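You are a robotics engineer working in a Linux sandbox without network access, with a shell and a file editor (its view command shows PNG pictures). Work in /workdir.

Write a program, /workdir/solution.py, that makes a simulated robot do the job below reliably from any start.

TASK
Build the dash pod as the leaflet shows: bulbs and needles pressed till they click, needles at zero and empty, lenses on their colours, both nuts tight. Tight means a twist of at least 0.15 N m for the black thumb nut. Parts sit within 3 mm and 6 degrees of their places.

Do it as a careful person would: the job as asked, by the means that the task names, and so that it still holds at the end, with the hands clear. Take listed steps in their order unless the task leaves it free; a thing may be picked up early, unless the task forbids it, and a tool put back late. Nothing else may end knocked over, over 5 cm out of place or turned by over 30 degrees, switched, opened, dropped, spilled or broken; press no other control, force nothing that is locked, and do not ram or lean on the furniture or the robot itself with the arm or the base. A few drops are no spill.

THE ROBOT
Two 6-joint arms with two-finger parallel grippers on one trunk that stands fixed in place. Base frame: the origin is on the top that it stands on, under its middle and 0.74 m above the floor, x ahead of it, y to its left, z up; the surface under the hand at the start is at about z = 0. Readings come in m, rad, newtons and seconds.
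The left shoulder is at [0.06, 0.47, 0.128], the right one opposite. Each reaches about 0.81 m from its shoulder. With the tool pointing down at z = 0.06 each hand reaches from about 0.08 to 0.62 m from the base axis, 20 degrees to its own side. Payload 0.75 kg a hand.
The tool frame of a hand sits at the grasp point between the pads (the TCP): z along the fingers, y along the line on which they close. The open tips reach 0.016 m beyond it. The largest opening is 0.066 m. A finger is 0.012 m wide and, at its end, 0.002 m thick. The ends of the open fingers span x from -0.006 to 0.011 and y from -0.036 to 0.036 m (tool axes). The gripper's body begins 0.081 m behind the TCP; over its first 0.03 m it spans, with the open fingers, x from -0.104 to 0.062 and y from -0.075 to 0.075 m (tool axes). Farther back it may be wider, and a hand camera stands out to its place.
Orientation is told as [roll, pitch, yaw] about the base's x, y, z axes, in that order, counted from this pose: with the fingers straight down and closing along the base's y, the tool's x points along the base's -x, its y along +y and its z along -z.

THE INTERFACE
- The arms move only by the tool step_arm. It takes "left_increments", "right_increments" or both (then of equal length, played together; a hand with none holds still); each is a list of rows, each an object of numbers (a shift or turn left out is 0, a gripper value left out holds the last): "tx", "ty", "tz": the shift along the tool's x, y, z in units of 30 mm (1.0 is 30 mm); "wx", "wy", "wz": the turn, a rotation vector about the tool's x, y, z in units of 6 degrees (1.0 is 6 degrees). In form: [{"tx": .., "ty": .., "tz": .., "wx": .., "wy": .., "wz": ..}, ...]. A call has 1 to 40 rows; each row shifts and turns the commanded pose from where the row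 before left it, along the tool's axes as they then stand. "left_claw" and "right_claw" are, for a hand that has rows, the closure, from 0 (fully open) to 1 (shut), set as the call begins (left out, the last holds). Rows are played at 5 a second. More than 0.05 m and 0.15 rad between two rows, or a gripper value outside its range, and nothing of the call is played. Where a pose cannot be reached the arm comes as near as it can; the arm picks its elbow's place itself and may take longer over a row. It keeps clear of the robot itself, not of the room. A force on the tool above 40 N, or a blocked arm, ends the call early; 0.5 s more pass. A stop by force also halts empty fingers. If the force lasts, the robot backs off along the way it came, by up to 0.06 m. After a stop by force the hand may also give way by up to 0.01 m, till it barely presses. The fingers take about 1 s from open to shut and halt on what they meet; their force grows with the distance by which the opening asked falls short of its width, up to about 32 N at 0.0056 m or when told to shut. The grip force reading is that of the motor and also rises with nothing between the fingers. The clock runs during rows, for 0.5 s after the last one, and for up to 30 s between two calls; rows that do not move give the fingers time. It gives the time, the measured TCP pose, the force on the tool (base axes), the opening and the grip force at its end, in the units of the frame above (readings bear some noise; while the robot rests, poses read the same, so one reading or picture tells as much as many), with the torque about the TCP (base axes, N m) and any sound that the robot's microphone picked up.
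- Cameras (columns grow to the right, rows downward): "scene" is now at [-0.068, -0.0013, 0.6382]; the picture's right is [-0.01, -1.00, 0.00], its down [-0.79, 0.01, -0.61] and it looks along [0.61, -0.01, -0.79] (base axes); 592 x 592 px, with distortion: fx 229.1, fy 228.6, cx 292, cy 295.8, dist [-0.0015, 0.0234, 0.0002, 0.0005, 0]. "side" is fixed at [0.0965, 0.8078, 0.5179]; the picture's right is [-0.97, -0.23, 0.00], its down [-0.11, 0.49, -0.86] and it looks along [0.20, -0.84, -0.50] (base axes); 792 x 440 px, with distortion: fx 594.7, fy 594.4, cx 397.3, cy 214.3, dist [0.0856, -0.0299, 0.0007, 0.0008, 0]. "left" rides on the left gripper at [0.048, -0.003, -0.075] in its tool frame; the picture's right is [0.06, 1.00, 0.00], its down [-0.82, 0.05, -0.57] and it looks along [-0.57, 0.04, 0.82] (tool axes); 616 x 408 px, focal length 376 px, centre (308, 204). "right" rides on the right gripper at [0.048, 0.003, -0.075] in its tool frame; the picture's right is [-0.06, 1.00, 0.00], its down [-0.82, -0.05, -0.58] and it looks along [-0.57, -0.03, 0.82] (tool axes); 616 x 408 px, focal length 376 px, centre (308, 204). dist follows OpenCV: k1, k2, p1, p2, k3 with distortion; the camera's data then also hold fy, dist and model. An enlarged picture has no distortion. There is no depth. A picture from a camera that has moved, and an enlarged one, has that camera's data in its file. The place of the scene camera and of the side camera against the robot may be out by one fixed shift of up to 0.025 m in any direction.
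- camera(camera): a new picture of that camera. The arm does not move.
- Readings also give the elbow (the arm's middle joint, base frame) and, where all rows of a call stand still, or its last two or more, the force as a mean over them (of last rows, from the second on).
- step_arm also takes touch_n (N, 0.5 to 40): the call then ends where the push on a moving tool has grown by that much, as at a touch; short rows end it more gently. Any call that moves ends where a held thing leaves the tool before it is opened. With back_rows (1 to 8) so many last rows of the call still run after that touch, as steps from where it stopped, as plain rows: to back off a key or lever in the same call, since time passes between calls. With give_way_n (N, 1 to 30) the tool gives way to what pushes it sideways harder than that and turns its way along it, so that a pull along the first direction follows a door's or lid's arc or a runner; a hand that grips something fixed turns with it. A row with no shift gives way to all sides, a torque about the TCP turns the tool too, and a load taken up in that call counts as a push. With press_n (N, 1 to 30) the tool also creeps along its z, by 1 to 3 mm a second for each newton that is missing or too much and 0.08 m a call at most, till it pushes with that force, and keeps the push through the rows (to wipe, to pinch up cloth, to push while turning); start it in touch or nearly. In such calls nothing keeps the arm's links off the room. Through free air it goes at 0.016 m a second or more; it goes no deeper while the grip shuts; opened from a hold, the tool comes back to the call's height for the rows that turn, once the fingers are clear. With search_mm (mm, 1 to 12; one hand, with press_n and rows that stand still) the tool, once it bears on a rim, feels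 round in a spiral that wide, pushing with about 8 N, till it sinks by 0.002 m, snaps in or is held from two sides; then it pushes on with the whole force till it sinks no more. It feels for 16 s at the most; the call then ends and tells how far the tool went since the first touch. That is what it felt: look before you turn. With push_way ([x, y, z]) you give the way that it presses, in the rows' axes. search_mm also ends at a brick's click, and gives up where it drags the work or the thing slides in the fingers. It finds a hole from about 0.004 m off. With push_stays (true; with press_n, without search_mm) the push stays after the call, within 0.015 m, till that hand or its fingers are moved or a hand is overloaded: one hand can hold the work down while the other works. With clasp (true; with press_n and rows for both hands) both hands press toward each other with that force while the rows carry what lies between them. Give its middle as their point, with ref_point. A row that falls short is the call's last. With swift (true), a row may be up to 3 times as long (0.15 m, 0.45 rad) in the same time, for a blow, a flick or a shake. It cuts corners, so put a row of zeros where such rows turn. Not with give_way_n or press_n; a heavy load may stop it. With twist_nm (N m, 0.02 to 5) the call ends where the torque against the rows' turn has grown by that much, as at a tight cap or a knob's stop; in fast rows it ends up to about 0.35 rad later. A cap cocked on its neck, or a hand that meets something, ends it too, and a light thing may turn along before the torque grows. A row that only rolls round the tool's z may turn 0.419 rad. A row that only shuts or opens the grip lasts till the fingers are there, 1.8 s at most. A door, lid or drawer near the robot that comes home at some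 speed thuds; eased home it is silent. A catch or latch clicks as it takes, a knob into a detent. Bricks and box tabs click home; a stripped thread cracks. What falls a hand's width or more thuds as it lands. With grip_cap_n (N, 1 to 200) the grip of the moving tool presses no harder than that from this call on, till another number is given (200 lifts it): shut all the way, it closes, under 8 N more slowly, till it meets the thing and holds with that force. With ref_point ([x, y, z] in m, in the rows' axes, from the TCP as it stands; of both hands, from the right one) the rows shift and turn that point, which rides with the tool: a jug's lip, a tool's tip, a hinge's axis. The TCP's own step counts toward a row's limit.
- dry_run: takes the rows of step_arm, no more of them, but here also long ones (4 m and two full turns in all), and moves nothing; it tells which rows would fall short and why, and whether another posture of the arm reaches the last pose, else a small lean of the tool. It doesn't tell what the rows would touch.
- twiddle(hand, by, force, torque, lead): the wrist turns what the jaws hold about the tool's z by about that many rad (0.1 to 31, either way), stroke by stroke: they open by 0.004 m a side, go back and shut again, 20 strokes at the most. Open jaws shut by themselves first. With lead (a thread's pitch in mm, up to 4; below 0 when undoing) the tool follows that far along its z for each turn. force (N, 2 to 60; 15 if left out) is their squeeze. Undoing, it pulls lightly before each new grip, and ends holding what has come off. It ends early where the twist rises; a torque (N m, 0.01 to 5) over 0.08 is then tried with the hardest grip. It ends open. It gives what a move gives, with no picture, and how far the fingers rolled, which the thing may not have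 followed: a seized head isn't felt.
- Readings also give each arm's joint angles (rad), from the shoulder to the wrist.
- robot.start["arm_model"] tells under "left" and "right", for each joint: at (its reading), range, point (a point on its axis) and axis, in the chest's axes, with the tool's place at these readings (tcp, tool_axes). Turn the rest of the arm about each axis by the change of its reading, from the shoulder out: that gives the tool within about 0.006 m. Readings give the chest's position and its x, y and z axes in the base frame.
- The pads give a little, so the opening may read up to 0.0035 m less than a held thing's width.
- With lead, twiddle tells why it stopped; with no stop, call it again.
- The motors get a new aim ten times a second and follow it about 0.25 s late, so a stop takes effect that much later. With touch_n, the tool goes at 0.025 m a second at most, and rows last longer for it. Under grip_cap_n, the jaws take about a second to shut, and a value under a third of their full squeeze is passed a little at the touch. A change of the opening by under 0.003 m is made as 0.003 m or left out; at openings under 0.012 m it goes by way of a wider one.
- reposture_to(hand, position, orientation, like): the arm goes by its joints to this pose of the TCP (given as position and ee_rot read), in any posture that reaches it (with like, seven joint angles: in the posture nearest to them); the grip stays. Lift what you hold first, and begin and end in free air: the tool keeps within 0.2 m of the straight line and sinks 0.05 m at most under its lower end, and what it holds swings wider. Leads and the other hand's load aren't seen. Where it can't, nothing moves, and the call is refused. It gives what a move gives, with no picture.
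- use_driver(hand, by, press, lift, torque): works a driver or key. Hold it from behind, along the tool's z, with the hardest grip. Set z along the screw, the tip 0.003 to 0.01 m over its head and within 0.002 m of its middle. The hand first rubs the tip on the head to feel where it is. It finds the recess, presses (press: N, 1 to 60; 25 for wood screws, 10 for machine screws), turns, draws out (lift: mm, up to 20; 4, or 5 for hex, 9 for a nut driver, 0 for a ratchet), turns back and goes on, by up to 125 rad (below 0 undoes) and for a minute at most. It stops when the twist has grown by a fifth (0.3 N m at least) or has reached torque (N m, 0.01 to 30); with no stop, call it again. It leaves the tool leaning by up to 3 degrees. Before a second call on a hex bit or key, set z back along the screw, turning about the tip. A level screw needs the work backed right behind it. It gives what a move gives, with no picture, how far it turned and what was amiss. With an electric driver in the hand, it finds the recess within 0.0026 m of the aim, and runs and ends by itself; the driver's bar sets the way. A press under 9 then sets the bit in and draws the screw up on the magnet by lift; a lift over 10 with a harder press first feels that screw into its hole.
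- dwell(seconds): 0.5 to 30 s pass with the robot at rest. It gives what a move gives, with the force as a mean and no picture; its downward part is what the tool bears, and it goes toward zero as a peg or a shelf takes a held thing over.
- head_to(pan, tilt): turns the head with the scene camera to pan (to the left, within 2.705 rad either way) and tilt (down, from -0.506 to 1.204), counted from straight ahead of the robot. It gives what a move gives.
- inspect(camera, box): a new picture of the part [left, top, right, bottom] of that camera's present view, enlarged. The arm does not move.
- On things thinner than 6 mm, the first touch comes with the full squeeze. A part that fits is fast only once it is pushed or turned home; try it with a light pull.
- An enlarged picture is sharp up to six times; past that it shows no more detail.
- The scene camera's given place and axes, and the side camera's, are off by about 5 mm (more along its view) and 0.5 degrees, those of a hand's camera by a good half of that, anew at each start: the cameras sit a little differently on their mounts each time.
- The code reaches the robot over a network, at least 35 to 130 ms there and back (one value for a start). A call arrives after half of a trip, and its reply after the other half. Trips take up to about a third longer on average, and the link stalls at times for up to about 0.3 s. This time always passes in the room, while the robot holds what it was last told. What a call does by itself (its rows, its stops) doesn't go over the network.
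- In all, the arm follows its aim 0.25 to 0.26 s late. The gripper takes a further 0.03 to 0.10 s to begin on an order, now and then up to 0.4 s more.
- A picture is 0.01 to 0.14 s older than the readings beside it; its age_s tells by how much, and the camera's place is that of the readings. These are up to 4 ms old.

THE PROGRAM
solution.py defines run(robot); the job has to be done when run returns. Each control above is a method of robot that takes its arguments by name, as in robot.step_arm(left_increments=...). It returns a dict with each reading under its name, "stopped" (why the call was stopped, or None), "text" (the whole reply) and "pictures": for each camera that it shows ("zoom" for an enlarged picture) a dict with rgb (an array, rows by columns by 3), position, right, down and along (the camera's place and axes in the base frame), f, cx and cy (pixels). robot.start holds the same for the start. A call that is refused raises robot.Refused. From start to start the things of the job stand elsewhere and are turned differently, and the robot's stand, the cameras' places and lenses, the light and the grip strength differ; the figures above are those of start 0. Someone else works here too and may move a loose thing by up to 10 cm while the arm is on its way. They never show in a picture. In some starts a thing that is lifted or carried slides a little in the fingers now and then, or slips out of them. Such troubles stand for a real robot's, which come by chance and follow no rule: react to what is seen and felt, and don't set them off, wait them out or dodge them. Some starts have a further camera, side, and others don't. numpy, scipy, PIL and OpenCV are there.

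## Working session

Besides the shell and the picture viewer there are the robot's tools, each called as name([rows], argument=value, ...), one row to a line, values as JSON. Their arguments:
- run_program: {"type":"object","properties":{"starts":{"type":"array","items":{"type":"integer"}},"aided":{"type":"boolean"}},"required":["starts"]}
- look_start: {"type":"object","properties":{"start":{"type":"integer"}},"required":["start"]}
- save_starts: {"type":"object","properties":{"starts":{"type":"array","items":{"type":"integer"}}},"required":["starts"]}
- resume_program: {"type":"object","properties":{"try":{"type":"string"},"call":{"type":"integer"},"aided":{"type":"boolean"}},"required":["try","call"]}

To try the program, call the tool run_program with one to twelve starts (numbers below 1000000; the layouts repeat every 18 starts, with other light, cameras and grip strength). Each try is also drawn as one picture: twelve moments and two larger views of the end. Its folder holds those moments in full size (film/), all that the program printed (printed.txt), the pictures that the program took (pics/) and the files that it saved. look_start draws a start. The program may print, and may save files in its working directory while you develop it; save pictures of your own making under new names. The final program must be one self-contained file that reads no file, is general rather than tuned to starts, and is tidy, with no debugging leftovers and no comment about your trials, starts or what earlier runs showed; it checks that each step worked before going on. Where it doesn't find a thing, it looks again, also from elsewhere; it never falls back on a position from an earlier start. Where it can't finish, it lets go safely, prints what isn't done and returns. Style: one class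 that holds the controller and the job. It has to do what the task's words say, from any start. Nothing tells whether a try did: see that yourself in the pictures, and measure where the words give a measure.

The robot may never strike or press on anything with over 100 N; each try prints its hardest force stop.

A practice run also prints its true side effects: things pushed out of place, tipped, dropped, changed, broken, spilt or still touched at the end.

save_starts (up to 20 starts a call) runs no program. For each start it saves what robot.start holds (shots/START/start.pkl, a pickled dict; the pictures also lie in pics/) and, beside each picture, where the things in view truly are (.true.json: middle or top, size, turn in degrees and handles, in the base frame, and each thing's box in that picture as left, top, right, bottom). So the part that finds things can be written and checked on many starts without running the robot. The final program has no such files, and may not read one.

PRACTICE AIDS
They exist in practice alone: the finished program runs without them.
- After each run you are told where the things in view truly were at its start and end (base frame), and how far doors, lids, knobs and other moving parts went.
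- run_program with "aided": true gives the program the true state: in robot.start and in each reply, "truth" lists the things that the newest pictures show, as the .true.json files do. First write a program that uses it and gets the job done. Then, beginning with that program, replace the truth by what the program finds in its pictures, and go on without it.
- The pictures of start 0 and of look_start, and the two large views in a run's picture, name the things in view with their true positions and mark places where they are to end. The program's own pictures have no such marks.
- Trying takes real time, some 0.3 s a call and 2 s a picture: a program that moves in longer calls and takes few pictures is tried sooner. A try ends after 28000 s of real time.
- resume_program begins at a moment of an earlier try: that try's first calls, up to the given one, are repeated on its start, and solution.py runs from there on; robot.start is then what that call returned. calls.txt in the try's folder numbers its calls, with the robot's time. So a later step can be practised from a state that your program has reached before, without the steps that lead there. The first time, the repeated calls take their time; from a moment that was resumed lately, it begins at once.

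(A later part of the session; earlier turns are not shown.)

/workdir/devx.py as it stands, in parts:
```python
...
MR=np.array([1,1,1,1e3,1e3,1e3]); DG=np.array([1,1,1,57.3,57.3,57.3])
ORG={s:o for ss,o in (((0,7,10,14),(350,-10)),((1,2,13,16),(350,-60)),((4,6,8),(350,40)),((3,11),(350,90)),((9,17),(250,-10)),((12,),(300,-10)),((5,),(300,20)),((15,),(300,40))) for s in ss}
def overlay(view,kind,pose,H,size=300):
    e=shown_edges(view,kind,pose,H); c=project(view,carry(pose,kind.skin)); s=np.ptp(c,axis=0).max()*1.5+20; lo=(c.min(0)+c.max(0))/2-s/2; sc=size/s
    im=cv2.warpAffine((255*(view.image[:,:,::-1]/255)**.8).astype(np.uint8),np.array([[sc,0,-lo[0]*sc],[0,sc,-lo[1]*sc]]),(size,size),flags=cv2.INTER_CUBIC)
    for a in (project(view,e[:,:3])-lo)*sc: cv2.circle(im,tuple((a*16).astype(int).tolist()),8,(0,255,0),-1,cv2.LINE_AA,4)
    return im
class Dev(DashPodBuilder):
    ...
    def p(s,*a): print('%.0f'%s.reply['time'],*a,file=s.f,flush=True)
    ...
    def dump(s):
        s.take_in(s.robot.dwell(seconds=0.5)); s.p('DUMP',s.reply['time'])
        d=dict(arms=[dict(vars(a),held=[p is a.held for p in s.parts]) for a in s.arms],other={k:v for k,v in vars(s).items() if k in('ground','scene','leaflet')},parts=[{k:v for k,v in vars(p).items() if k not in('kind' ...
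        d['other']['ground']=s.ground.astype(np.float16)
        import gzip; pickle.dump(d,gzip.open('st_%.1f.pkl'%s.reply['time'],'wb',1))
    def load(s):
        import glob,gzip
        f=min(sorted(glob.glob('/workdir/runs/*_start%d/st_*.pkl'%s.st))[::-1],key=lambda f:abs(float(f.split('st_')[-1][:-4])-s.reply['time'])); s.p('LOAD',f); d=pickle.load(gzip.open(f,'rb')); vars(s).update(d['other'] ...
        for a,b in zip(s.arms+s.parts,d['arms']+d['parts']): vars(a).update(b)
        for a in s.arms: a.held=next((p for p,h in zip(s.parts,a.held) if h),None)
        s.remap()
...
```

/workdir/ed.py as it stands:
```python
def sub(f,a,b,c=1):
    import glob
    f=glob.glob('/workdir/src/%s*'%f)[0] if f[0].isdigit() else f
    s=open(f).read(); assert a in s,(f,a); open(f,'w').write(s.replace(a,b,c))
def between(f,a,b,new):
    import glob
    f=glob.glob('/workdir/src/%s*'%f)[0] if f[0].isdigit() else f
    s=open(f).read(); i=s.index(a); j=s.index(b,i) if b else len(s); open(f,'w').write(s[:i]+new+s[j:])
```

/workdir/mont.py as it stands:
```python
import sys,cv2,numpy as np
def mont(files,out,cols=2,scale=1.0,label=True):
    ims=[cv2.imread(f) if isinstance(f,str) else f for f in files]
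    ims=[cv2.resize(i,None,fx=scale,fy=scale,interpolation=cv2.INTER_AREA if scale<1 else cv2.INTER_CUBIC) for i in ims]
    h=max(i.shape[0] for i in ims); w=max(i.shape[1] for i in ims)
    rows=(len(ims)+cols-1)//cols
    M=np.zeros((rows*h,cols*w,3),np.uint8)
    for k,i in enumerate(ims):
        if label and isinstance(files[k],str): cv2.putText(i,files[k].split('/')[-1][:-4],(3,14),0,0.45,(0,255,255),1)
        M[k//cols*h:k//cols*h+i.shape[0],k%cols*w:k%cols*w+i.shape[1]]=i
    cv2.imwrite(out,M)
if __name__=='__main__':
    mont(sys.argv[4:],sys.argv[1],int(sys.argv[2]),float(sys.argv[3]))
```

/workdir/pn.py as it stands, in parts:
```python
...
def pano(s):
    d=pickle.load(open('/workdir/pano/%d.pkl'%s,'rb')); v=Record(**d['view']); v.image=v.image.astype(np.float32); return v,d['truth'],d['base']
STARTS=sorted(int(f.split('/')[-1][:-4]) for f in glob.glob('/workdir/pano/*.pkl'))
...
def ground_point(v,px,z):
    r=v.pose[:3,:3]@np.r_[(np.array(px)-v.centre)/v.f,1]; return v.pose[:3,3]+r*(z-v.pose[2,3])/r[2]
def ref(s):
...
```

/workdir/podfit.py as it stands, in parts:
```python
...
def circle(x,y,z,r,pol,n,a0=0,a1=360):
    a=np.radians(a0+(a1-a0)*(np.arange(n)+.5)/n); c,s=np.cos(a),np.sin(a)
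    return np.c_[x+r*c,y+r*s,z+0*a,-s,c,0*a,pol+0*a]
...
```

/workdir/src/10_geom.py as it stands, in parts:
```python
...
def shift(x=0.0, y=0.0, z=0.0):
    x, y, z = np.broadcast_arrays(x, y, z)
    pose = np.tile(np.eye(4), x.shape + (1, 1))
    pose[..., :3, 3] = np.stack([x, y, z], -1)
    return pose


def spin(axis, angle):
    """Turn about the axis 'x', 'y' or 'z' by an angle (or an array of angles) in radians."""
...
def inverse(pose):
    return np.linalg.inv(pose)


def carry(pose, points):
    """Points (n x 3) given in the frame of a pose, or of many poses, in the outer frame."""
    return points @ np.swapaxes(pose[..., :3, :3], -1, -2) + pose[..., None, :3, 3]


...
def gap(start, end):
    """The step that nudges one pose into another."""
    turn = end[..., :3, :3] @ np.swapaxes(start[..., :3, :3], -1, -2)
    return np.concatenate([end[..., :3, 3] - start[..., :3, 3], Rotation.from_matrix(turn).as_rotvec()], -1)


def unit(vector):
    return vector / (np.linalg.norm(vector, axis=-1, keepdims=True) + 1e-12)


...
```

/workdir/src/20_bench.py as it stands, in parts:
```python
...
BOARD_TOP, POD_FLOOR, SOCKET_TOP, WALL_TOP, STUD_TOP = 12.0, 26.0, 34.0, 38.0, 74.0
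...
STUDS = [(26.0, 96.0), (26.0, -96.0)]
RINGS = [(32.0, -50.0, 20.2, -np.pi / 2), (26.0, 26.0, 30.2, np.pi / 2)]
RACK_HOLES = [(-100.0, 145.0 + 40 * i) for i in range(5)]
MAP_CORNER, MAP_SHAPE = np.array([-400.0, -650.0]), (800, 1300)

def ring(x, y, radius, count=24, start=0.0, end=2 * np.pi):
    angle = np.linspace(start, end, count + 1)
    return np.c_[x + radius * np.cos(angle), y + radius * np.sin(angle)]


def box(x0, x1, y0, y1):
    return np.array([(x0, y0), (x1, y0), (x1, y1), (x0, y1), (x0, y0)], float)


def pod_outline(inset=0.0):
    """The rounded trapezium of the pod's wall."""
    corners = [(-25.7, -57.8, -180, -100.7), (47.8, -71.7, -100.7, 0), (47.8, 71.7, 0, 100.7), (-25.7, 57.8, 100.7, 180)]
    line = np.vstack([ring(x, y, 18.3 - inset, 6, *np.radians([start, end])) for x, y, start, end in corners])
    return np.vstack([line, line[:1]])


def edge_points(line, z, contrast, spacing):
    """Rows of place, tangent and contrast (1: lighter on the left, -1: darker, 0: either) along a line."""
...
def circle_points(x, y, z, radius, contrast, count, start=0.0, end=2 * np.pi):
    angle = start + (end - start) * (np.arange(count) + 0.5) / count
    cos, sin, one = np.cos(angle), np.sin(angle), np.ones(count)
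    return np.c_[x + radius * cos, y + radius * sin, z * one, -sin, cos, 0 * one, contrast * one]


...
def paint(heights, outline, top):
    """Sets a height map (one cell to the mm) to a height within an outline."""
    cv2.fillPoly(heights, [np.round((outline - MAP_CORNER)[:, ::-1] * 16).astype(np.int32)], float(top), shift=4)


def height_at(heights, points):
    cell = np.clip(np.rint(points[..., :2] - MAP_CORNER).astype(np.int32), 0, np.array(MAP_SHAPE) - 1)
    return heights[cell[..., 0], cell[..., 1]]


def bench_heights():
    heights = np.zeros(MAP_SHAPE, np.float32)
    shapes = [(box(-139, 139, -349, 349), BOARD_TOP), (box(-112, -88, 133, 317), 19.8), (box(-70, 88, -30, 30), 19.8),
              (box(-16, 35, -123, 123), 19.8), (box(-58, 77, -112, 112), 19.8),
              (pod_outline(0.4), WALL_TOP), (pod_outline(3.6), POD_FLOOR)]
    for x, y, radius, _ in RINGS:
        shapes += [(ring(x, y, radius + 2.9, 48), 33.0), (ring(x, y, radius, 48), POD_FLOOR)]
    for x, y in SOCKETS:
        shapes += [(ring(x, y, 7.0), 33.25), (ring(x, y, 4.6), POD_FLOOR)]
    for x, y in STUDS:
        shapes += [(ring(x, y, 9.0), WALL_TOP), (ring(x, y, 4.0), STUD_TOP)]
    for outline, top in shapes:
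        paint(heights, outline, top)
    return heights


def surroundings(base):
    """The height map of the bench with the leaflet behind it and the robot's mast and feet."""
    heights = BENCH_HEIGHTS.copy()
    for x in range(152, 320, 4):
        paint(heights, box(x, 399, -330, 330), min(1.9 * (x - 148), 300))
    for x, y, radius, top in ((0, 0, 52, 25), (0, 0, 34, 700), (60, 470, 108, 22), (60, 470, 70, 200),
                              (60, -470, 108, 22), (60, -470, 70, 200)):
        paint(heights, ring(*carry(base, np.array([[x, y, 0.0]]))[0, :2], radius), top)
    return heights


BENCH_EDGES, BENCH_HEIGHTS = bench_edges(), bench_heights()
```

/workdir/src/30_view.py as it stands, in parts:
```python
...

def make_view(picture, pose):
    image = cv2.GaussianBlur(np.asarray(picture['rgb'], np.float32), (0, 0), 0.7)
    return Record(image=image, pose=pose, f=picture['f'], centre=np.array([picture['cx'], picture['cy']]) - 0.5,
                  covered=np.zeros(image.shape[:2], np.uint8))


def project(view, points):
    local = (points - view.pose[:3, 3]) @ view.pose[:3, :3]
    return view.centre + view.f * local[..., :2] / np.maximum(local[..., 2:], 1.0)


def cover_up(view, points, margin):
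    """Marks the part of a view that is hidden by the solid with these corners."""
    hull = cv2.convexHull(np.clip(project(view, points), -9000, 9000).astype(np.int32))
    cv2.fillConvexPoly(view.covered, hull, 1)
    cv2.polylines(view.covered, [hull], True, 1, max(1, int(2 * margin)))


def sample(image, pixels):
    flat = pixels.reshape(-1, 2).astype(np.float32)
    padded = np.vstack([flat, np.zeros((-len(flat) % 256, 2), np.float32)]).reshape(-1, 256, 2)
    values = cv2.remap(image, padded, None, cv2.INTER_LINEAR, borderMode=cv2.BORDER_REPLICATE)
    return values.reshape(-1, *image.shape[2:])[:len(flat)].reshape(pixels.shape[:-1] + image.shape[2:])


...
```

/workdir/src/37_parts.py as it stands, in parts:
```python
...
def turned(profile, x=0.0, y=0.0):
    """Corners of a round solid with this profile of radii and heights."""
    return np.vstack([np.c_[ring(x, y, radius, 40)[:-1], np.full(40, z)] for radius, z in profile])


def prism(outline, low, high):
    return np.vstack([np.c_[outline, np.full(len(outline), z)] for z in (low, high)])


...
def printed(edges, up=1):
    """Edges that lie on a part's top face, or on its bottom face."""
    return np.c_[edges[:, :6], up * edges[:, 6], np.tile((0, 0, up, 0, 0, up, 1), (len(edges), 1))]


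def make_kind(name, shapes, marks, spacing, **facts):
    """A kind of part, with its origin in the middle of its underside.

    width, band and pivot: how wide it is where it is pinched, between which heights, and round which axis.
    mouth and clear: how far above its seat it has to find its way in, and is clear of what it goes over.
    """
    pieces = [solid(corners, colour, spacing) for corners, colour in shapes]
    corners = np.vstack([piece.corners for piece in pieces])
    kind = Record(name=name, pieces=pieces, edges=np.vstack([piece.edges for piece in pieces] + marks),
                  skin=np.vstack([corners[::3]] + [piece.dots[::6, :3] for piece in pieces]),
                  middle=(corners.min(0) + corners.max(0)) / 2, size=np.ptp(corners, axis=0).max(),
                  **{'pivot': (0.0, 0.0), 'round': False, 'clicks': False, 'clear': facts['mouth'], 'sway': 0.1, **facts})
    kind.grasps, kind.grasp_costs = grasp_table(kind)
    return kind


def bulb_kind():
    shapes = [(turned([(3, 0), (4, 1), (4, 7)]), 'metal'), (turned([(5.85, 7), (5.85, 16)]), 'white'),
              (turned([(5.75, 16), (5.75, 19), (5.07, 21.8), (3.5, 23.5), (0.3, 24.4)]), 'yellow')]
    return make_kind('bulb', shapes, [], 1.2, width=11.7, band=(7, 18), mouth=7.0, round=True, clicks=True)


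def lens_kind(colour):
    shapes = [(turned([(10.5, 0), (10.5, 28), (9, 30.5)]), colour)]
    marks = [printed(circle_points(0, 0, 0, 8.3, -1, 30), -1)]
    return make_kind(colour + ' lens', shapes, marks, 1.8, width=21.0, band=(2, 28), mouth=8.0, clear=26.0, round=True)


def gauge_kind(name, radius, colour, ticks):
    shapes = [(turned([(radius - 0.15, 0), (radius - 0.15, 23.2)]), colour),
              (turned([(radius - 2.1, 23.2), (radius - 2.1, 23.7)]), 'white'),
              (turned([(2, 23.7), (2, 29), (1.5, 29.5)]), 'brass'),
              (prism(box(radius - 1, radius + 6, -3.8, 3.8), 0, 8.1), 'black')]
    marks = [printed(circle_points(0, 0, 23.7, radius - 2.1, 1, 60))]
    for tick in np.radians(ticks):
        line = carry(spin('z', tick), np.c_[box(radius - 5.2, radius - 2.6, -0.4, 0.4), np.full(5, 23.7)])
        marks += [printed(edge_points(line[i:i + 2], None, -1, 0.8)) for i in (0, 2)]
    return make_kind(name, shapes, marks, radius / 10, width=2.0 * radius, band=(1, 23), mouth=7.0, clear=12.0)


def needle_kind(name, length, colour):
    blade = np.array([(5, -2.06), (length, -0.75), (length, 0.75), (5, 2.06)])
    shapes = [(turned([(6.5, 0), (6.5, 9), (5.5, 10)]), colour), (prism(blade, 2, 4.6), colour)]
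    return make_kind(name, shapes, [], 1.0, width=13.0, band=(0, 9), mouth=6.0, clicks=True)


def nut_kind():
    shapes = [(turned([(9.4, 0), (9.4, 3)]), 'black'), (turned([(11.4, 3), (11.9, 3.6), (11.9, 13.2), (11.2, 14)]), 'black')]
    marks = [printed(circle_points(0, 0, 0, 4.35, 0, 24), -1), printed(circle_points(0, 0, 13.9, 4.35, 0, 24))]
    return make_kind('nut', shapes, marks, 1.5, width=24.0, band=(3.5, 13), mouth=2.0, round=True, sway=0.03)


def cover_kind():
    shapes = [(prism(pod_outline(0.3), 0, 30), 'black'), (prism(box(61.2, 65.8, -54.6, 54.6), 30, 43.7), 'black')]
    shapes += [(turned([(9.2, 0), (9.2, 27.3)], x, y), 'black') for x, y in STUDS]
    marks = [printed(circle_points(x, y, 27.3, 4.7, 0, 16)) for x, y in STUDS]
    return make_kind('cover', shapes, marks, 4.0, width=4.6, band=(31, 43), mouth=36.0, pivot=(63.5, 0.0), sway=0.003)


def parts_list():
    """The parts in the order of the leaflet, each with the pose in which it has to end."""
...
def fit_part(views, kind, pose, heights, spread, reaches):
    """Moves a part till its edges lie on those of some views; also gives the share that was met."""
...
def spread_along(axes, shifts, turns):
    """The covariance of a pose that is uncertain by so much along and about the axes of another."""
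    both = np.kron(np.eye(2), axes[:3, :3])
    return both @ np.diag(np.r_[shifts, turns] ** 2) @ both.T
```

View /workdir/tmp/a.png

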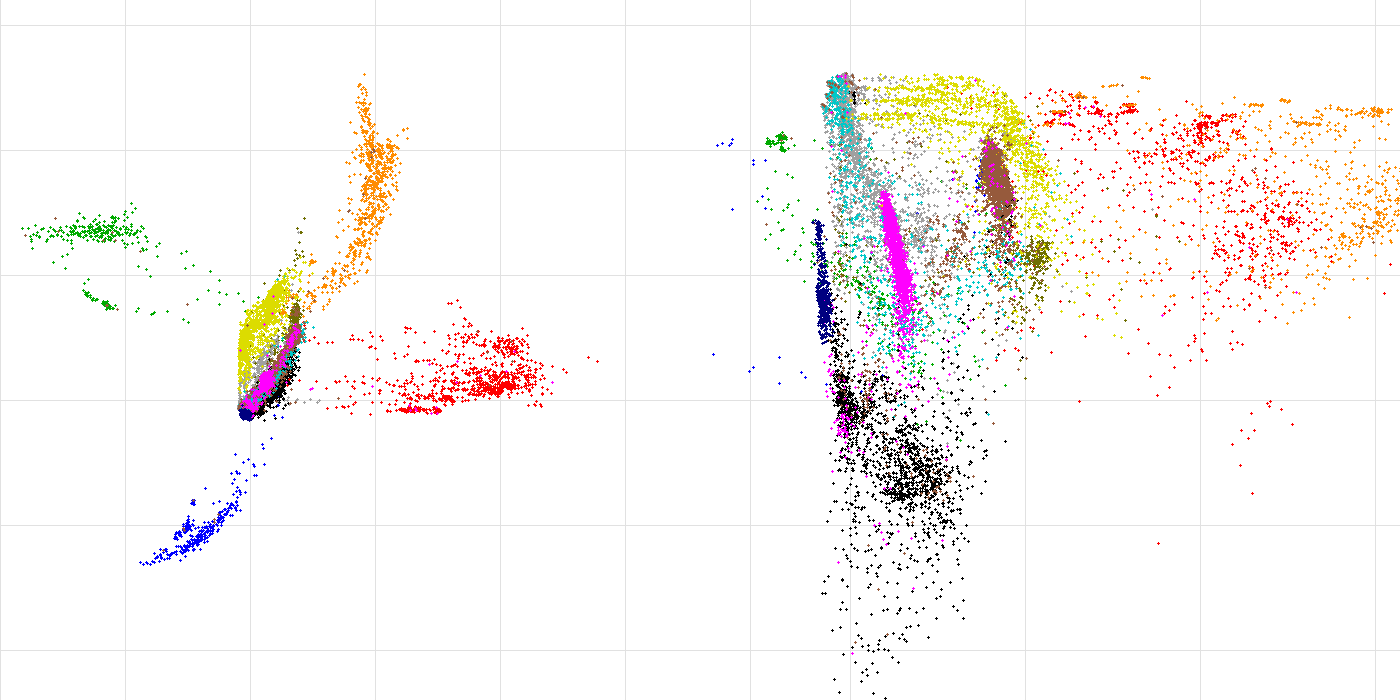

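```bash
cd /workdir
python - <<'E'
from ed import *
# bench: rack holes, fixtures
sub('20',"""    for x, y in STUDS:
        shapes += [(ring(x, y, 9.0)""","""    shapes += [(ring(x, y, 4.6), 12.8) for x, y in RACK_HOLES]
    for x, y in STUDS:
        shapes += [(ring(x, y, 9.0)""")
between('20','def surroundings','BENCH_EDGES, BENCH','''def surroundings(base, leaflet):
    """The height map of the bench with the leaflet behind it and the robot's mast and feet."""
    heights = BENCH_HEIGHTS.copy()
    for x in range(-4, 170, 4):
        outline = np.c_[box(x, 220, -LEAFLET_HALF - 4, LEAFLET_HALF + 4), np.zeros(5)]
        paint(heights, carry(leaflet, outline)[:, :2], min(LEAFLET_SLOPE * (x + 8), 300))
    for x, y, radius, top in COLUMNS:
        paint(heights, ring(*carry(base, np.array([[x, y, 0.0]]))[0, :2], radius), top)
    return heights


''')
sub('20',"MAP_CORNER, MAP_SHAPE =","""COLUMNS = [(0, 0, 52, 25), (0, 0, 34, 700), (60, 470, 108, 22), (60, 470, 70, 200), (60, -470, 108, 22), (60, -470, 70, 200)]
LEAFLET_HALF, LEAFLET_SLOPE = 213.0, 1.9
MAP_CORNER, MAP_SHAPE =""")
sub('30',"def make_view(picture, pose):","def make_view(picture, pose, white=None):")
sub('30',"covered=np.zeros(image.shape[:2], np.uint8))","covered=np.zeros(image.shape[:2], np.uint8), white=white)")
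# kinds
sub('37','''def make_kind(name, shapes, marks, spacing, **facts):''','''def spot(outline, z, colour):
    """A patch of colour on a part's top face, or at a height of zero on its bottom face."""
    return Record(corners=np.c_[outline, np.full(len(outline), z)], colour=colour, up=1 if z else -1)


def attitudes(leans, count, rolls=(0,)):
    """Ways for a part to lie: with its axis at these angles to the vertical, toward so many sides."""
    return [spin('z', heading) @ spin('y', np.radians(lean)) @ spin('z', np.radians(roll))
            for lean in leans for roll in rolls for heading in np.arange(count) * 2 * np.pi / count]


def make_kind(name, shapes, marks, spacing, **facts):''')
sub('37',"""'clear': facts['mouth'], 'sway': 0.1, **facts})""","""'clear': facts['mouth'],
                     'sway': 0.1, 'spots': [], **facts})""")
sub('37',"""mouth=7.0, round=True, clicks=True)""","""mouth=7.0, round=True, clicks=True,
                     colours=('yellow', 'white'), rests=attitudes((0, 180), 1) + attitudes((55, 90, 125), 16))""")
sub('37',"""clear=26.0, round=True)""","""clear=26.0, round=True,
                     spots=[spot(ring(0, 0, 7.5), 0, 'hole')], colours=(colour,),
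                     rests=attitudes((0, 180), 1) + attitudes((65, 90, 115), 16))""")
sub('37',"""mouth=7.0, clear=12.0)""","""mouth=7.0, clear=12.0,
                     spots=[spot(box(-0.33, 0.33, -0.62, -0.42) * radius, 23.7, 'print')], colours=('white', colour),
                     rests=attitudes((0, 180), 1) + attitudes((22, 90), 12))""")
sub('37',"""mouth=6.0, clicks=True)""","""mouth=6.0, clicks=True,
                     spots=[spot(ring(0, 0, 2.3), 0, 'hole')], colours=(colour,),
                     rests=attitudes((0, 180), 24) + attitudes((90,), 16, (75, -75)))""")
sub('37',"""round=True, sway=0.03)""","""round=True, sway=0.03,
                     colours=('black',), rests=attitudes((0, 180), 1) + attitudes((35, 90, 145), 12))""")
sub('37',"""pivot=(63.5, 0.0), sway=0.003)""","""pivot=(63.5, 0.0), sway=0.003,
                     spots=[spot(pod_outline(4.0), 30, 'glass')], colours=('black',), rests=attitudes((0,), 48))""")
sub('37',"""    marks = [printed(circle_points(x, y, 27.3, 4.7, 0, 16)) for x, y in STUDS]
""","""    marks = [printed(circle_points(x, y, 27.3, 4.7, 0, 16)) for x, y in STUDS]
    marks += [printed(edge_points(pod_outline(3.8), 30, 0, 4.0))]
""")
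E
cat > src/38_find.py <<'E'
# ---------------------------------------------------------------- finding the parts

# Each colour has a weight, and lies within some planes in the space of log(red / green),
# log(green / blue) and log(brightness), all counted from the colour of the pod's floor.
COLOURS = {'green': (1.0, [(-8, 0, 0, -1.6)]),
           'blue': (1.0, [(0, -10, 0, -2.2)]),
           'red': (1.0, [(8, -10, 0, -1.6), (8, 0, 0, -2.2)]),
           'orange': (1.0, [(10, 0, 0, -2.0), (0, 10, 0, -4.2)]),
           'yellow': (1.5, [(-20, 15, 0, -1.3), (10, 0, 0, 1.8), (0, 0, 5, 3.5), (-10, 0, 0, 2.5)]),
           'white': (1.0, [(-20, -20, -1.5, 1.4), (0, 0, 8, 4.8), (10, 10, 0, 2.2)]),
           'black': (1.0, [(0, 0, -7, -5.8)]),
           'hole': (2.0, [(0, 0, -4, -3.2)]),
           'print': (3.0, [(30, -15, 0, -0.8), (0, 0, 8, 4.8)]),
           'metal': (0.4, [(-10, -10, 0, 3.0)]),
           'brass': (0.3, [(0, 15, 0, -4.0)]),
           'glass': (0.0, [(0, 0, 0, 0)])}
SHADES = list(COLOURS)


def floor_colour(view):
    points = np.c_[ring(*RINGS[1][:2], 12.0), np.full(25, POD_FLOOR)]
    return np.median(sample(view.image, project(view, points)), 0)


def rescale(view, scale, low, size):
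    """A piece of a view, from a corner on, in another scale."""
    low, size = np.floor(low), np.array(size, int)
    span = np.rint(size / scale).astype(int)
    layers = [cv2.warpAffine(layer, np.c_[np.eye(2), -low], tuple(span.tolist()), flags=cv2.INTER_NEAREST, borderValue=1)
              for layer in (view.image, view.covered)]
    image, covered = (cv2.resize(layer, tuple(size.tolist()), interpolation=cv2.INTER_AREA) for layer in layers)
    scale = size / span
    return Record(image=image, covered=covered, pose=view.pose, white=view.white, f=view.f * scale.mean(),
                  centre=(view.centre - low + 0.5) * scale - 0.5)


def close_up(view, kind, point, across, size):
    """A square piece of a view round a point, in a scale in which a part is so many pixels across."""
    scale = across / kind.size * np.linalg.norm(point - view.pose[:3, 3]) / view.f
    piece = rescale(view, scale, project(view, point) - size / scale / 2, (size, size))
    piece.signs = {shape.colour: sign_of(piece, shape.colour) for shape in kind.pieces + kind.spots}
    return piece


def sign_of(view, colour):
    """How much each pixel speaks for a colour, or against it."""
    logs = np.log((view.image + 5) / (np.float32(view.white) + 5))
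    red, green, blue = np.moveaxis(logs, 2, 0)
    bright = np.maximum(np.maximum(red, green), blue)
    weight, planes = COLOURS[colour]
    inside = np.min([a * (red - green) + b * (green - blue) + c * bright + d for a, b, c, d in planes], 0)
    return weight * np.clip(inside, -1, 1) * (view.covered == 0)


def stencil(view, kind, pose):
    """For each pixel of a view, the place in SHADES of the colour that a part shows there; -1 beside it."""
    eye = carry(inverse(pose), view.pose[None, :3, 3])[0]
    shapes = sorted(kind.pieces, key=lambda piece: -np.linalg.norm(piece.corners.mean(0) - eye))
    shapes += [patch for patch in kind.spots if (eye[2] - patch.corners[0, 2]) * patch.up > 0]
    image = np.full(view.covered.shape, -1, np.int8)
    for shape in shapes:
        outline = cv2.convexHull(np.rint(16 * project(view, carry(pose, shape.corners))).astype(np.int32))
        cv2.fillConvexPoly(image, outline, SHADES.index(shape.colour), shift=4)
    return image


def likeness(piece, kind, pose):
    """How much a close-up speaks for a part at a pose, and how much it could."""
    image = np.where(piece.covered, -1, stencil(piece, kind, pose))
    signs = [(sign[image == SHADES.index(colour)], COLOURS[colour][0]) for colour, sign in piece.signs.items()]
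    return sum(values.sum() for values, _ in signs), sum(len(values) * weight for values, weight in signs) + 1


def sight_line(view, pixel):
    return unit(view.pose[:3, :3] @ np.r_[(pixel - view.centre) / view.f, 1])


def unrest_of(kind, poses, heights):
    """How far a part at each of these poses is from lying at rest: in the air, sunk in or about to tip."""
    skin = carry(poses, kind.skin)
    gaps = skin[..., 2] - height_at(heights, skin)
    least = gaps.min(1, keepdims=True)
    spread = (skin - carry(poses, kind.middle[None]))[..., :2] @ ring(0, 0, 1, 8).T
    tipping = -np.where((gaps < least + 1.5)[..., None], spread, -kind.size).max(1).min(1)
    return np.abs(least[:, 0]) + 0.3 * np.clip(tipping, 0, 12)


def lay_down(view, kind, pose, heights):
    """Slides a part along the line of sight to where it comes to rest."""
    middle = carry(pose, kind.middle[None])[0]
    line = middle - view.pose[:3, 3]
    poses = shift(*np.outer(line / line[2], np.arange(4, 60 + kind.middle[2] * 2, 0.7) - middle[2])) @ pose
    return poses[unrest_of(kind, poses, heights).argmin()]


def rough_poses(view, kind, point, heights, count):
    """The poses near a point in which the colours of a part fit a view best."""
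    piece, found = close_up(view, kind, point, 30, 88), []
    for attitude in kind.rests:
        pose = shift(*point) @ attitude @ shift(*-kind.middle)
        image = stencil(piece, kind, pose)[20:-20, 20:-20]
        score = sum(cv2.matchTemplate(sign, np.float32(image == SHADES.index(colour)), cv2.TM_CCORR)
                    for colour, sign in piece.signs.items())
        step = np.array(np.unravel_index(score.argmax(), score.shape))[::-1] - 20
        line = sight_line(piece, project(piece, point) + step)
        found.append((score.max(), shift(*view.pose[:3, 3] - point + line * np.linalg.norm(point - view.pose[:3, 3])) @ pose))
    found.sort(key=lambda entry: -entry[0])
    chosen = []
    for score, pose in found[:4 * count]:
        if score > 0.6 * found[0][0] > 15:
            pose = lay_down(view, kind, pose, heights)
            chosen.append((score / found[0][0] - 0.05 * unrest_of(kind, pose[None], heights)[0], pose))
    return [pose for _, pose in sorted(chosen, key=lambda entry: -entry[0])[:count]]


def turn_to_fit(view, kind, pose):
    """Turns a gauge about its own axis till its key and its print are where a view shows them."""
    piece = close_up(view, kind, carry(pose, kind.middle[None])[0], 120, 170)
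    poses = pose @ spin('z', np.radians(np.arange(0, 360, 6)))
    return max(poses, key=lambda turned_pose: likeness(piece, kind, turned_pose)[0])


def judge(views, kind, guesses, heights, spread, reaches):
    """Fits a part from each of some guesses and says how well each outcome agrees with the views."""
    fits = []
    for guess in guesses:
        pose, share = fit_part(views, kind, guess, heights, spread, reaches)
        piece = close_up(views[0], kind, carry(pose, kind.middle[None])[0], 70, 110)
        gain, most = likeness(piece, kind, pose)
        fits.append(Record(pose=pose, share=share, gain=gain, colour=gain / most))
    for fit in fits:
        fit.score = fit.share + fit.gain / max(100, *(other.gain for other in fits))
        fit.good = fit.share > 0.35 and fit.share + fit.colour > 0.85
    return fits


def seek_at(view, kind, point, heights):
    """The best fit of a part that lies near a point, if there is any."""
    lowered = cv2.erode(heights, np.ones((3, 3), np.uint8))
    guesses = rough_poses(view, kind, point, lowered, 6)
    reaches = np.maximum(kind.size * np.array([0.07, 0.045, 0.03, 0.015]), (2.0, 1.5, 1.0, 0.8))
    spread = spread_along(np.eye(4), (2, 2, 0.5), (0.04, 0.04, 0.15))
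    if kind.spots and kind.spots[0].colour == 'print':
        guesses = [turn_to_fit(view, kind, fit_part([view], kind, guess, heights, spread, reaches)[0]) for guess in guesses]
    fits = judge([view], kind, guesses, heights, spread, reaches)
    for fit in fits:
        fit.score -= 0.04 * unrest_of(kind, fit.pose[None], lowered)[0]
    return max(fits, key=lambda fit: fit.score, default=None)


def hide_part(view, kind, pose):
    for piece in kind.pieces:
        cover_up(view, carry(pose, piece.corners), 1.2 * view.f / np.linalg.norm(pose[:3, 3] - view.pose[:3, 3]))


def seek(view, kind, heights, count):
    """Looks through a view for up to so many parts of a kind; gives their fits, the best first."""
    scale = 8 / min(kind.size, 60) * view.pose[2, 3] / view.f
    small = rescale(view, scale, (0, 0), np.array(view.covered.shape[::-1]) * scale)
    hints = np.max([np.maximum(sign_of(small, colour), 0) for colour in kind.colours], 0)
    width = 0.25 * kind.size * small.f / view.pose[2, 3]
    hints, fits = cv2.GaussianBlur(hints, (0, 0), width), []
    view = Record(**dict(vars(view), covered=view.covered.copy()))
    for _ in range(2 * count + 3):
        pixel = np.array(np.unravel_index(hints.argmax(), hints.shape))[::-1]
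        if hints.max() < 0.04 or sum(fit.share + fit.colour > 1.2 for fit in fits) >= count:
            break
        cv2.circle(hints, pixel.tolist(), int(2.2 * width), 0, -1)
        line = sight_line(small, pixel)
        point = view.pose[:3, 3] + line * (20 - view.pose[2, 3]) / min(line[2], -0.1)
        fit = seek_at(view, kind, point, heights)
        if fit and fit.good:
            fits.append(fit)
            hide_part(view, kind, fit.pose)
    return sorted(fits, key=lambda fit: -fit.share - fit.colour)[:count]


def leaflet_points(across, up):
    across, up = np.broadcast_arrays(across, up)
    return np.c_[up / LEAFLET_SLOPE, across, up]


def find_leaflet(view):
    """The pose of the middle of the leaflet's foot, found by the sheet being lighter than the table."""
    def border(inset):
        sides = [leaflet_points(way * (LEAFLET_HALF - inset), np.arange(8, 50, 4)) for way in (1, -1)]
        return np.vstack([leaflet_points(np.linspace(-200, 200, 21), 1.5 * inset)] + sides)

    grey = cv2.GaussianBlur(view.image.mean(2), (0, 0), 3)
    x, y, turn = (axis.ravel() for axis in np.meshgrid(np.arange(140, 230, 3), np.arange(-150, 151, 3), np.arange(-0.1, 0.11, 0.025)))
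    poses = (shift(x, y) @ spin('z', turn)).astype(np.float32)
    inner, outer = (sample(grey, project(view, carry(poses, border(inset)))).sum(1) for inset in (4, -4))
    return poses[(inner - outer).argmax()].astype(float)


def hide_fixtures(view, base, leaflet):
    """Leaves out of a view what looks like a part but is none."""
    sheet = np.vstack([leaflet_points(np.array([-1, 1]) * (LEAFLET_HALF + 5), up) for up in (-6, 300)])
    solids = [carry(leaflet, sheet), prism(box(-132, -112, -61, 61), 12, 12.5)]
    solids += [carry(base, turned([(radius + 10, 0), (radius + 10, min(top, 300))], x, y)) for x, y, radius, top in COLUMNS]
    for corners in solids:
        cover_up(view, corners, 1)


E
cat > ft.py <<'E'
from pn import *
import sys
ims=[]
for s in [int(a) for a in sys.argv[1:]] or STARTS:
    v,tr,b=pano(s); R=ref(s); v.white=floor_colour(v); t0=time.time()
    L=find_leaflet(v); H=surroundings(b,L); hide_fixtures(v,b,L); cover_up(v,prism(box(-59,78,-113,113),12,40),1)
    parts=parts_list(); kinds={p.kind.name:p.kind for p in parts}; msg=[]
    for n in sorted(kinds,key=lambda n:-kinds[n].size):
        k=kinds[n]; c=sum(p.kind is k for p in parts); t1=time.time(); fits=seek(v,k,H,c); M=shift(*k.middle)
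        if len(fits)<c: print('  MISSING',s,n)
        for f in fits:
            hide_part(v,k,f.pose)
            r=min((r for r in R if r[0]==n),key=lambda r:np.linalg.norm(gap(r[1]@M,f.pose@M)[:3])); d=gap(r[1]@M,f.pose@M)
            ang=np.degrees(np.arccos(np.clip(r[1][:3,2]@f.pose[:3,2],-1,1))) if k.round else np.degrees(np.linalg.norm(d[3:]))
            bad=np.linalg.norm(d[:3])>1.5 or ang>5
            if bad or f.share+f.colour<1.25: print(' ',s,n,'BAD' if bad else '',d[:3],'%.0f deg share %.2f (%.2f) colour %.2f'%(ang,f.share,r[2],f.colour),'tilt',r[3],'%.0f'%np.degrees(np.arccos(f.pose[2,2])))
            if bad and s!=23: im=overlay(v,k,f.pose,H,200); cv2.putText(im,'%d %s'%(s,n),(3,14),0,.5,(0,0,255),1); ims.append(im)
        msg.append('%s %.1f'%(n[:6],time.time()-t1))
    print(s,'%.1fs'%(time.time()-t0),L[:2,3],*(msg if s==18 else []))
if ims: cv2.imwrite('tmp/a.png',np.vstack([np.hstack((ims+[ims[0]*0]*7)[i:i+7]) for i in range(0,len(ims),7)]))
E
rm tmp/ref*.pkl; python ft.py 18 19 21 31
```

```text
  18 speedometer BAD [ 0.46 -5.95 -0.54] 180 deg share 0.79 (0.80) colour 0.73 tilt 0 0
  MISSING 18 fuel gauge
  MISSING 18 bulb
  18 bulb BAD [207.78  78.4  -11.89] 39 deg share 0.40 (0.77) colour 0.82 tilt 90 90
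  18 bulb BAD [194.66  85.81 -11.89] 178 deg share 0.44 (0.77) colour 0.61 tilt 90 90
18 7.8s [176.  66.] cover 0.3 speedo 1.3 fuel g 1.7 long n 0.3 orange 0.1 red le 0.1 blue l 0.1 green  0.1 bulb 2.3 nut 0.3 short  0.2
  MISSING 19 speedometer
  MISSING 19 fuel gauge
  MISSING 19 bulb
19 7.9s [176.  42.]
  21 cover BAD [-2.69  1.48  1.92] 1 deg share 0.63 (0.32) colour 0.77 tilt 7 8
  MISSING 21 speedometer
  MISSING 21 fuel gauge
  MISSING 21 bulb
21 8.4s [173.  -6.]
  31 cover BAD [-5.62  1.52  3.52] 2 deg share 0.58 (0.43) colour 0.77 tilt 6 6
  MISSING 31 speedometer
  MISSING 31 fuel gauge
  31 orange lens  [-0.06 -0.03  0.09] 0 deg share 0.86 (0.87) colour 0.36 tilt 0 0
  MISSING 31 bulb
  MISSING 31 nut
31 9.2s [167.  18.]
```

```bash
cd /workdir && cat > t.py <<'E'
from pn import *
rows=[]
for s in (19,31):
    v,tr,b=pano(s); v.white=floor_colour(v); L=find_leaflet(v); hide_fixtures(v,b,L); cover_up(v,prism(box(-59,78,-113,113),12,40),1)
    w=rescale(v,1500/v.covered.shape[1],(0,0),np.array(v.covered.shape[::-1])*1500/v.covered.shape[1])
    rows.append(np.uint8(np.dstack([127+127*sign_of(w,c)/COLOURS[c][0] for c in ('white','yellow','black')])))
cv2.imwrite('tmp/a.png',np.vstack(rows))
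E
python t.py
```

```text
(no output)
```

View /workdir/tmp/a.png

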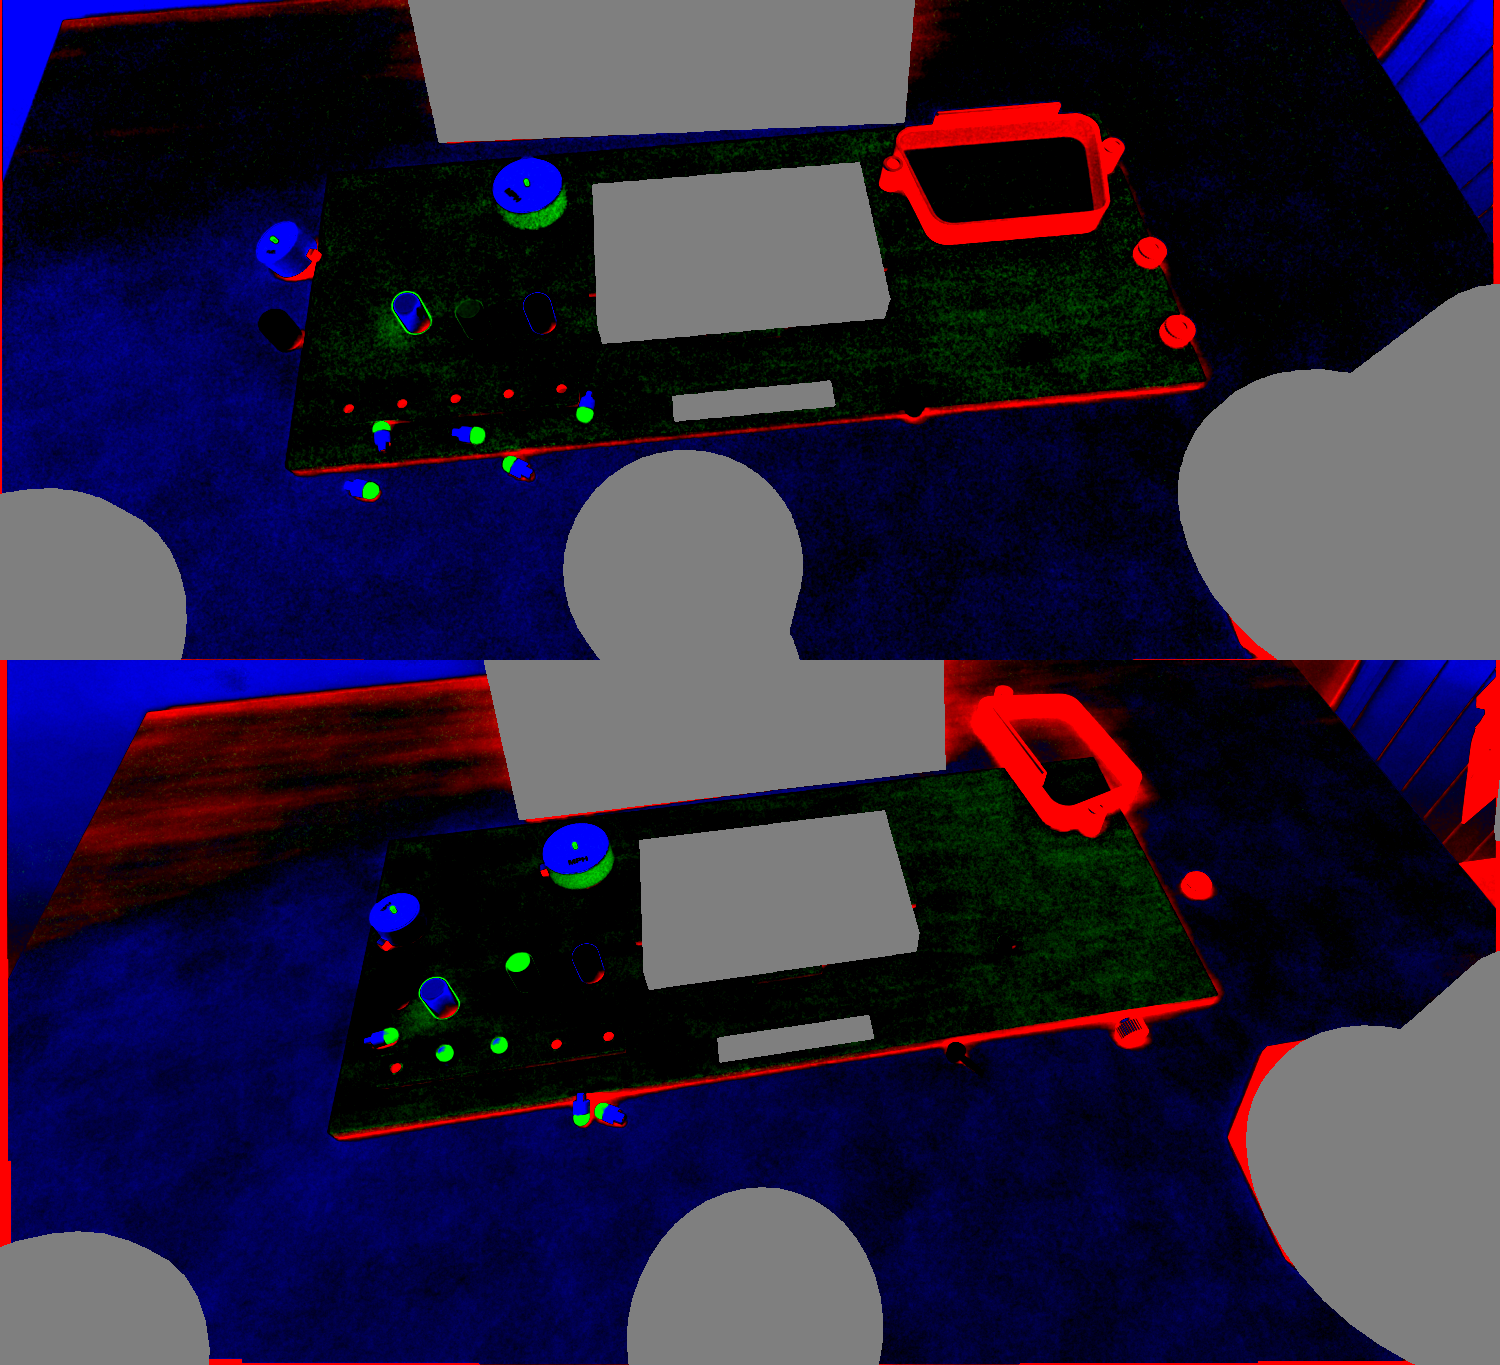

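```bash
cd /workdir && cat > t.py <<'E'
from pn import *
from scipy.optimize import minimize
K={p.kind.name:p.kind for p in parts_list()}; D={}
v,tr,b=pano(31); sc=v.covered.shape[1]/1500
for px in ((1228,477),(1267,385),(1287,600)):
    p=ground_point(v,np.array(px)*sc,20); print(carry(inverse(b),p[None])[0]-(60,-470,0))
for s in STARTS:
    v,tr,b=pano(s); v.white=floor_colour(v)
    if s==23:
        L=find_leaflet(v); k=K['blue lens']; f=seek(v,k,BENCH_HEIGHTS,1)[0]; print(f.pose[:3,3],[t['c'] for t in tr if 'blue' in t['name']]); continue
    def add(c,px): D.setdefault(c,[]).append(np.log((px+5)/(v.white+5)))
    for n,P,sh,_ in ref(s):
        k=K[n]; pc=close_up(v,k,carry(P,k.middle[None])[0],70,110); st=stencil(pc,k,P)
        for c in pc.signs:
            m=cv2.erode(np.uint8(st==SHADES.index(c)),np.ones((3,3)))>0; x=pc.image[m]
            if len(x): add(c if (c,n)!=('white','bulb') else 'wbulb',x[np.random.permutation(len(x))[:150]])
    p=np.c_[np.random.uniform(-135,135,600),np.random.uniform(-345,345,600),np.full(600,12.)]; p=p[(height_at(BENCH_HEIGHTS,p)==12)&(np.abs(p[:,1])>70)]; add('board',sample(v.image,project(v,p)))
    p=np.c_[np.random.uniform(-200,170,1000),np.random.uniform(-400,400,1000),np.full(1000,0.)]; p=p[(height_at(BENCH_HEIGHTS,p)==0)&((p[:,0]<0)|(np.abs(p[:,1])>300))]; add('table',sample(v.image,project(v,p)))
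F={c:(lambda x:np.c_[x[:,0]-x[:,1],x[:,1]-x[:,2],x.max(1),np.ones(len(x))])(np.vstack(x)) for c,x in D.items()}
for c,f in F.items(): print(c,len(f),*np.percentile(f[:,:3],[5,50,95],0).T)
bg=np.vstack([F['board'],F['table']])
for c,k in(('white','white'),('wbulb','white'),('yellow',)*2,('black',)*2,('orange',)*2,('red',)*2,('metal',)*2,('brass',)*2,('print',)*2,('hole',)*2):
    P=np.array(COLOURS[k][1],float); neg=F['white'] if c=='print' else bg
    ev=lambda P,f:np.clip((f@P.T).min(1),-1,1).mean()
    def loss(x):
        Q=x.reshape(-1,4); return np.logaddexp(0,-2*(F[c]@Q.T).min(1)).clip(0,3).mean()+np.logaddexp(0,2*(neg@Q.T).min(1)).clip(0,3).mean()+1e-4*((Q-P)**2).sum()
    Q=minimize(loss,P.ravel(),method='Powell',options=dict(maxiter=8)).x.reshape(-1,4)
    print(c,'old %.2f %.2f %.2f'%(ev(P,F[c]),ev(P,F['board']),ev(P,F['table'])),'new %.2f %.2f %.2f'%(ev(Q,F[c]),ev(Q,F['board']),ev(Q,F['table'])),Q.round(1).tolist())
E
python t.py
```

```text
[ 52.45 128.48  20.  ]
[114.69  64.64  20.  ]
[-30.13 127.91  20.  ]
[-41.78 174.05  11.83] [array([-42., 194.,  27.])]
green 1200 [-0.81 -0.58 -0.35] [0.37 0.63 0.71] [-0.83 -0.4   0.06]
blue 1200 [-0.37 -0.24 -0.02] [-0.64 -0.52 -0.37] [-0.78 -0.28  0.23]
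red 2400 [0.59 0.92 1.11] [-0.04  0.06  0.24] [-0.57  0.    0.19]
orange 2400 [0.17 0.46 0.56] [0.4  0.83 1.14] [-0.46  0.04  0.23]
brass 1631 [0.06 0.18 0.2 ] [0.17 0.35 0.65] [-0.57 -0.41  0.06]
white 2400 [-0.04 -0.01  0.07] [-0.04 -0.    0.05] [-0.35  0.13  0.3 ]
black 4746 [-0.    0.05  0.14] [-0.05  0.    0.13] [-1.74 -1.12 -0.71]
print 979 [-0.04 -0.02  0.14] [-0.04 -0.01  0.01] [-0.12  0.17  0.3 ]
glass 1200 [0.01 0.11 0.14] [-0.01  0.13  0.19] [-1.07 -0.51 -0.3 ]
metal 5173 [-0.04  0.03  0.19] [-0.04  0.01  0.26] [-0.75 -0.24  0.26]
wbulb 6000 [-0.04  0.    0.1 ] [-0.03 -0.    0.12] [-0.43  0.13  0.3 ]
yellow 5991 [-0.04  0.05  0.13] [0.15 0.32 0.45] [-0.41  0.13  0.28]
board 3388 [0.02 0.17 0.19] [-0.    0.24  0.28] [-0.98 -0.15  0.  ]
table 2190 [0.03 0.06 0.15] [0.02 0.07 0.15] [-0.9  -0.4  -0.21]
hole 364 [0.91 1.17 1.4 ] [-0.06  0.02  0.11] [-1.52 -1.03 -0.65]
white old 0.71 -0.94 -0.65 new 0.84 -0.94 -0.73 [[-11.9, -26.9, 4.3, 3.1], [0.2, 0.2, 9.2, 5.2], [10.0, 10.2, 0.4, 4.2]]
wbulb old 0.49 -0.94 -0.65 new 0.69 -0.94 -0.32 [[-3.6, -10.5, 1.9, 1.7], [-2.3, -3.5, 9.7, 4.4], [9.9, 10.3, 4.5, 2.1]]
yellow old 0.95 -0.89 -0.99 new 0.97 -0.99 -1.00 [[-29.5, 18.9, 0.7, -1.5], [10.5, -0.1, 0.9, 3.3], [0.5, 0.1, 5.0, 4.8], [-10.4, -1.2, -0.1, 4.7]]
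black old 0.77 -0.86 -0.86 new 0.95 -0.84 -0.80 [[-2.0, -10.2, -7.9, -4.9]]
orange old 0.82 -0.99 -1.00 new 0.99 -0.98 -1.00 [[10.2, 1.9, -0.5, -0.5], [2.8, 18.3, 4.8, -6.6]]
red old 0.99 -0.99 -0.98 new 1.00 -0.99 -0.98 [[11.3, -10.0, -0.0, -2.4], [11.4, -0.4, 1.6, -3.0]]
metal old 0.67 -0.65 0.89 new 0.37 -0.54 0.16 [[3.4, -7.7, 0.4, 0.7]]
brass old 0.70 -0.38 -0.97 new 0.83 -0.80 -0.97 [[-23.8, 25.0, -2.3, -3.6]]
print old -0.33 0.33 -0.17 new 0.30 -0.97 -0.97 [[18.2, -24.8, 2.1, -0.3], [1.2, 0.0, 10.8, 2.5]]
hole old 0.61 -0.86 -0.82 new 1.00 -1.00 -0.99 [[6.0, -2.6, -2.4, -5.6]]
```

```bash
cd /workdir && sed -i 's/((5,),(300,20))/((5,),(300,40))/' devx.py && python - <<'E'
import pickle
d=pickle.load(open('pano/23.pkl','rb'))
for t in d['truth']: t['c'][1]-=20
pickle.dump(d,open('pano/23.pkl','wb'))
E
rm tmp/ref23.pkl; cat > t.py <<'E'
from pn import *
K={p.kind.name:p.kind for p in parts_list()}; out=[]
for n,r in(('speedometer',30),('fuel gauge',20)):
    acc=[]
    for s in STARTS:
        v,tr,b=pano(s); P=next(x for x in ref(s) if x[0]==n)[1]
        y,x=np.mgrid[r:-r:400j,-r:r:400j]; im=sample(v.image,project(v,carry(P,np.stack([x,y,23.7+0*x],-1).reshape(-1,3)))).reshape(400,400,3)
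        acc.append(im/np.percentile(im,70,axis=(0,1)))
    im=np.clip(np.median(acc,0)**2*240,0,255).astype(np.uint8)[:,:,::-1].copy()
    for g in range(0,400,40): cv2.line(im,(g,0),(g,8),(0,0,255)); cv2.line(im,(0,g),(8,g),(0,0,255))
    out.append(im)
cv2.imwrite('tmp/a.png',np.hstack(out))
E
python t.py
```

```text
rm: cannot remove 'tmp/ref23.pkl': No such file or directory
```

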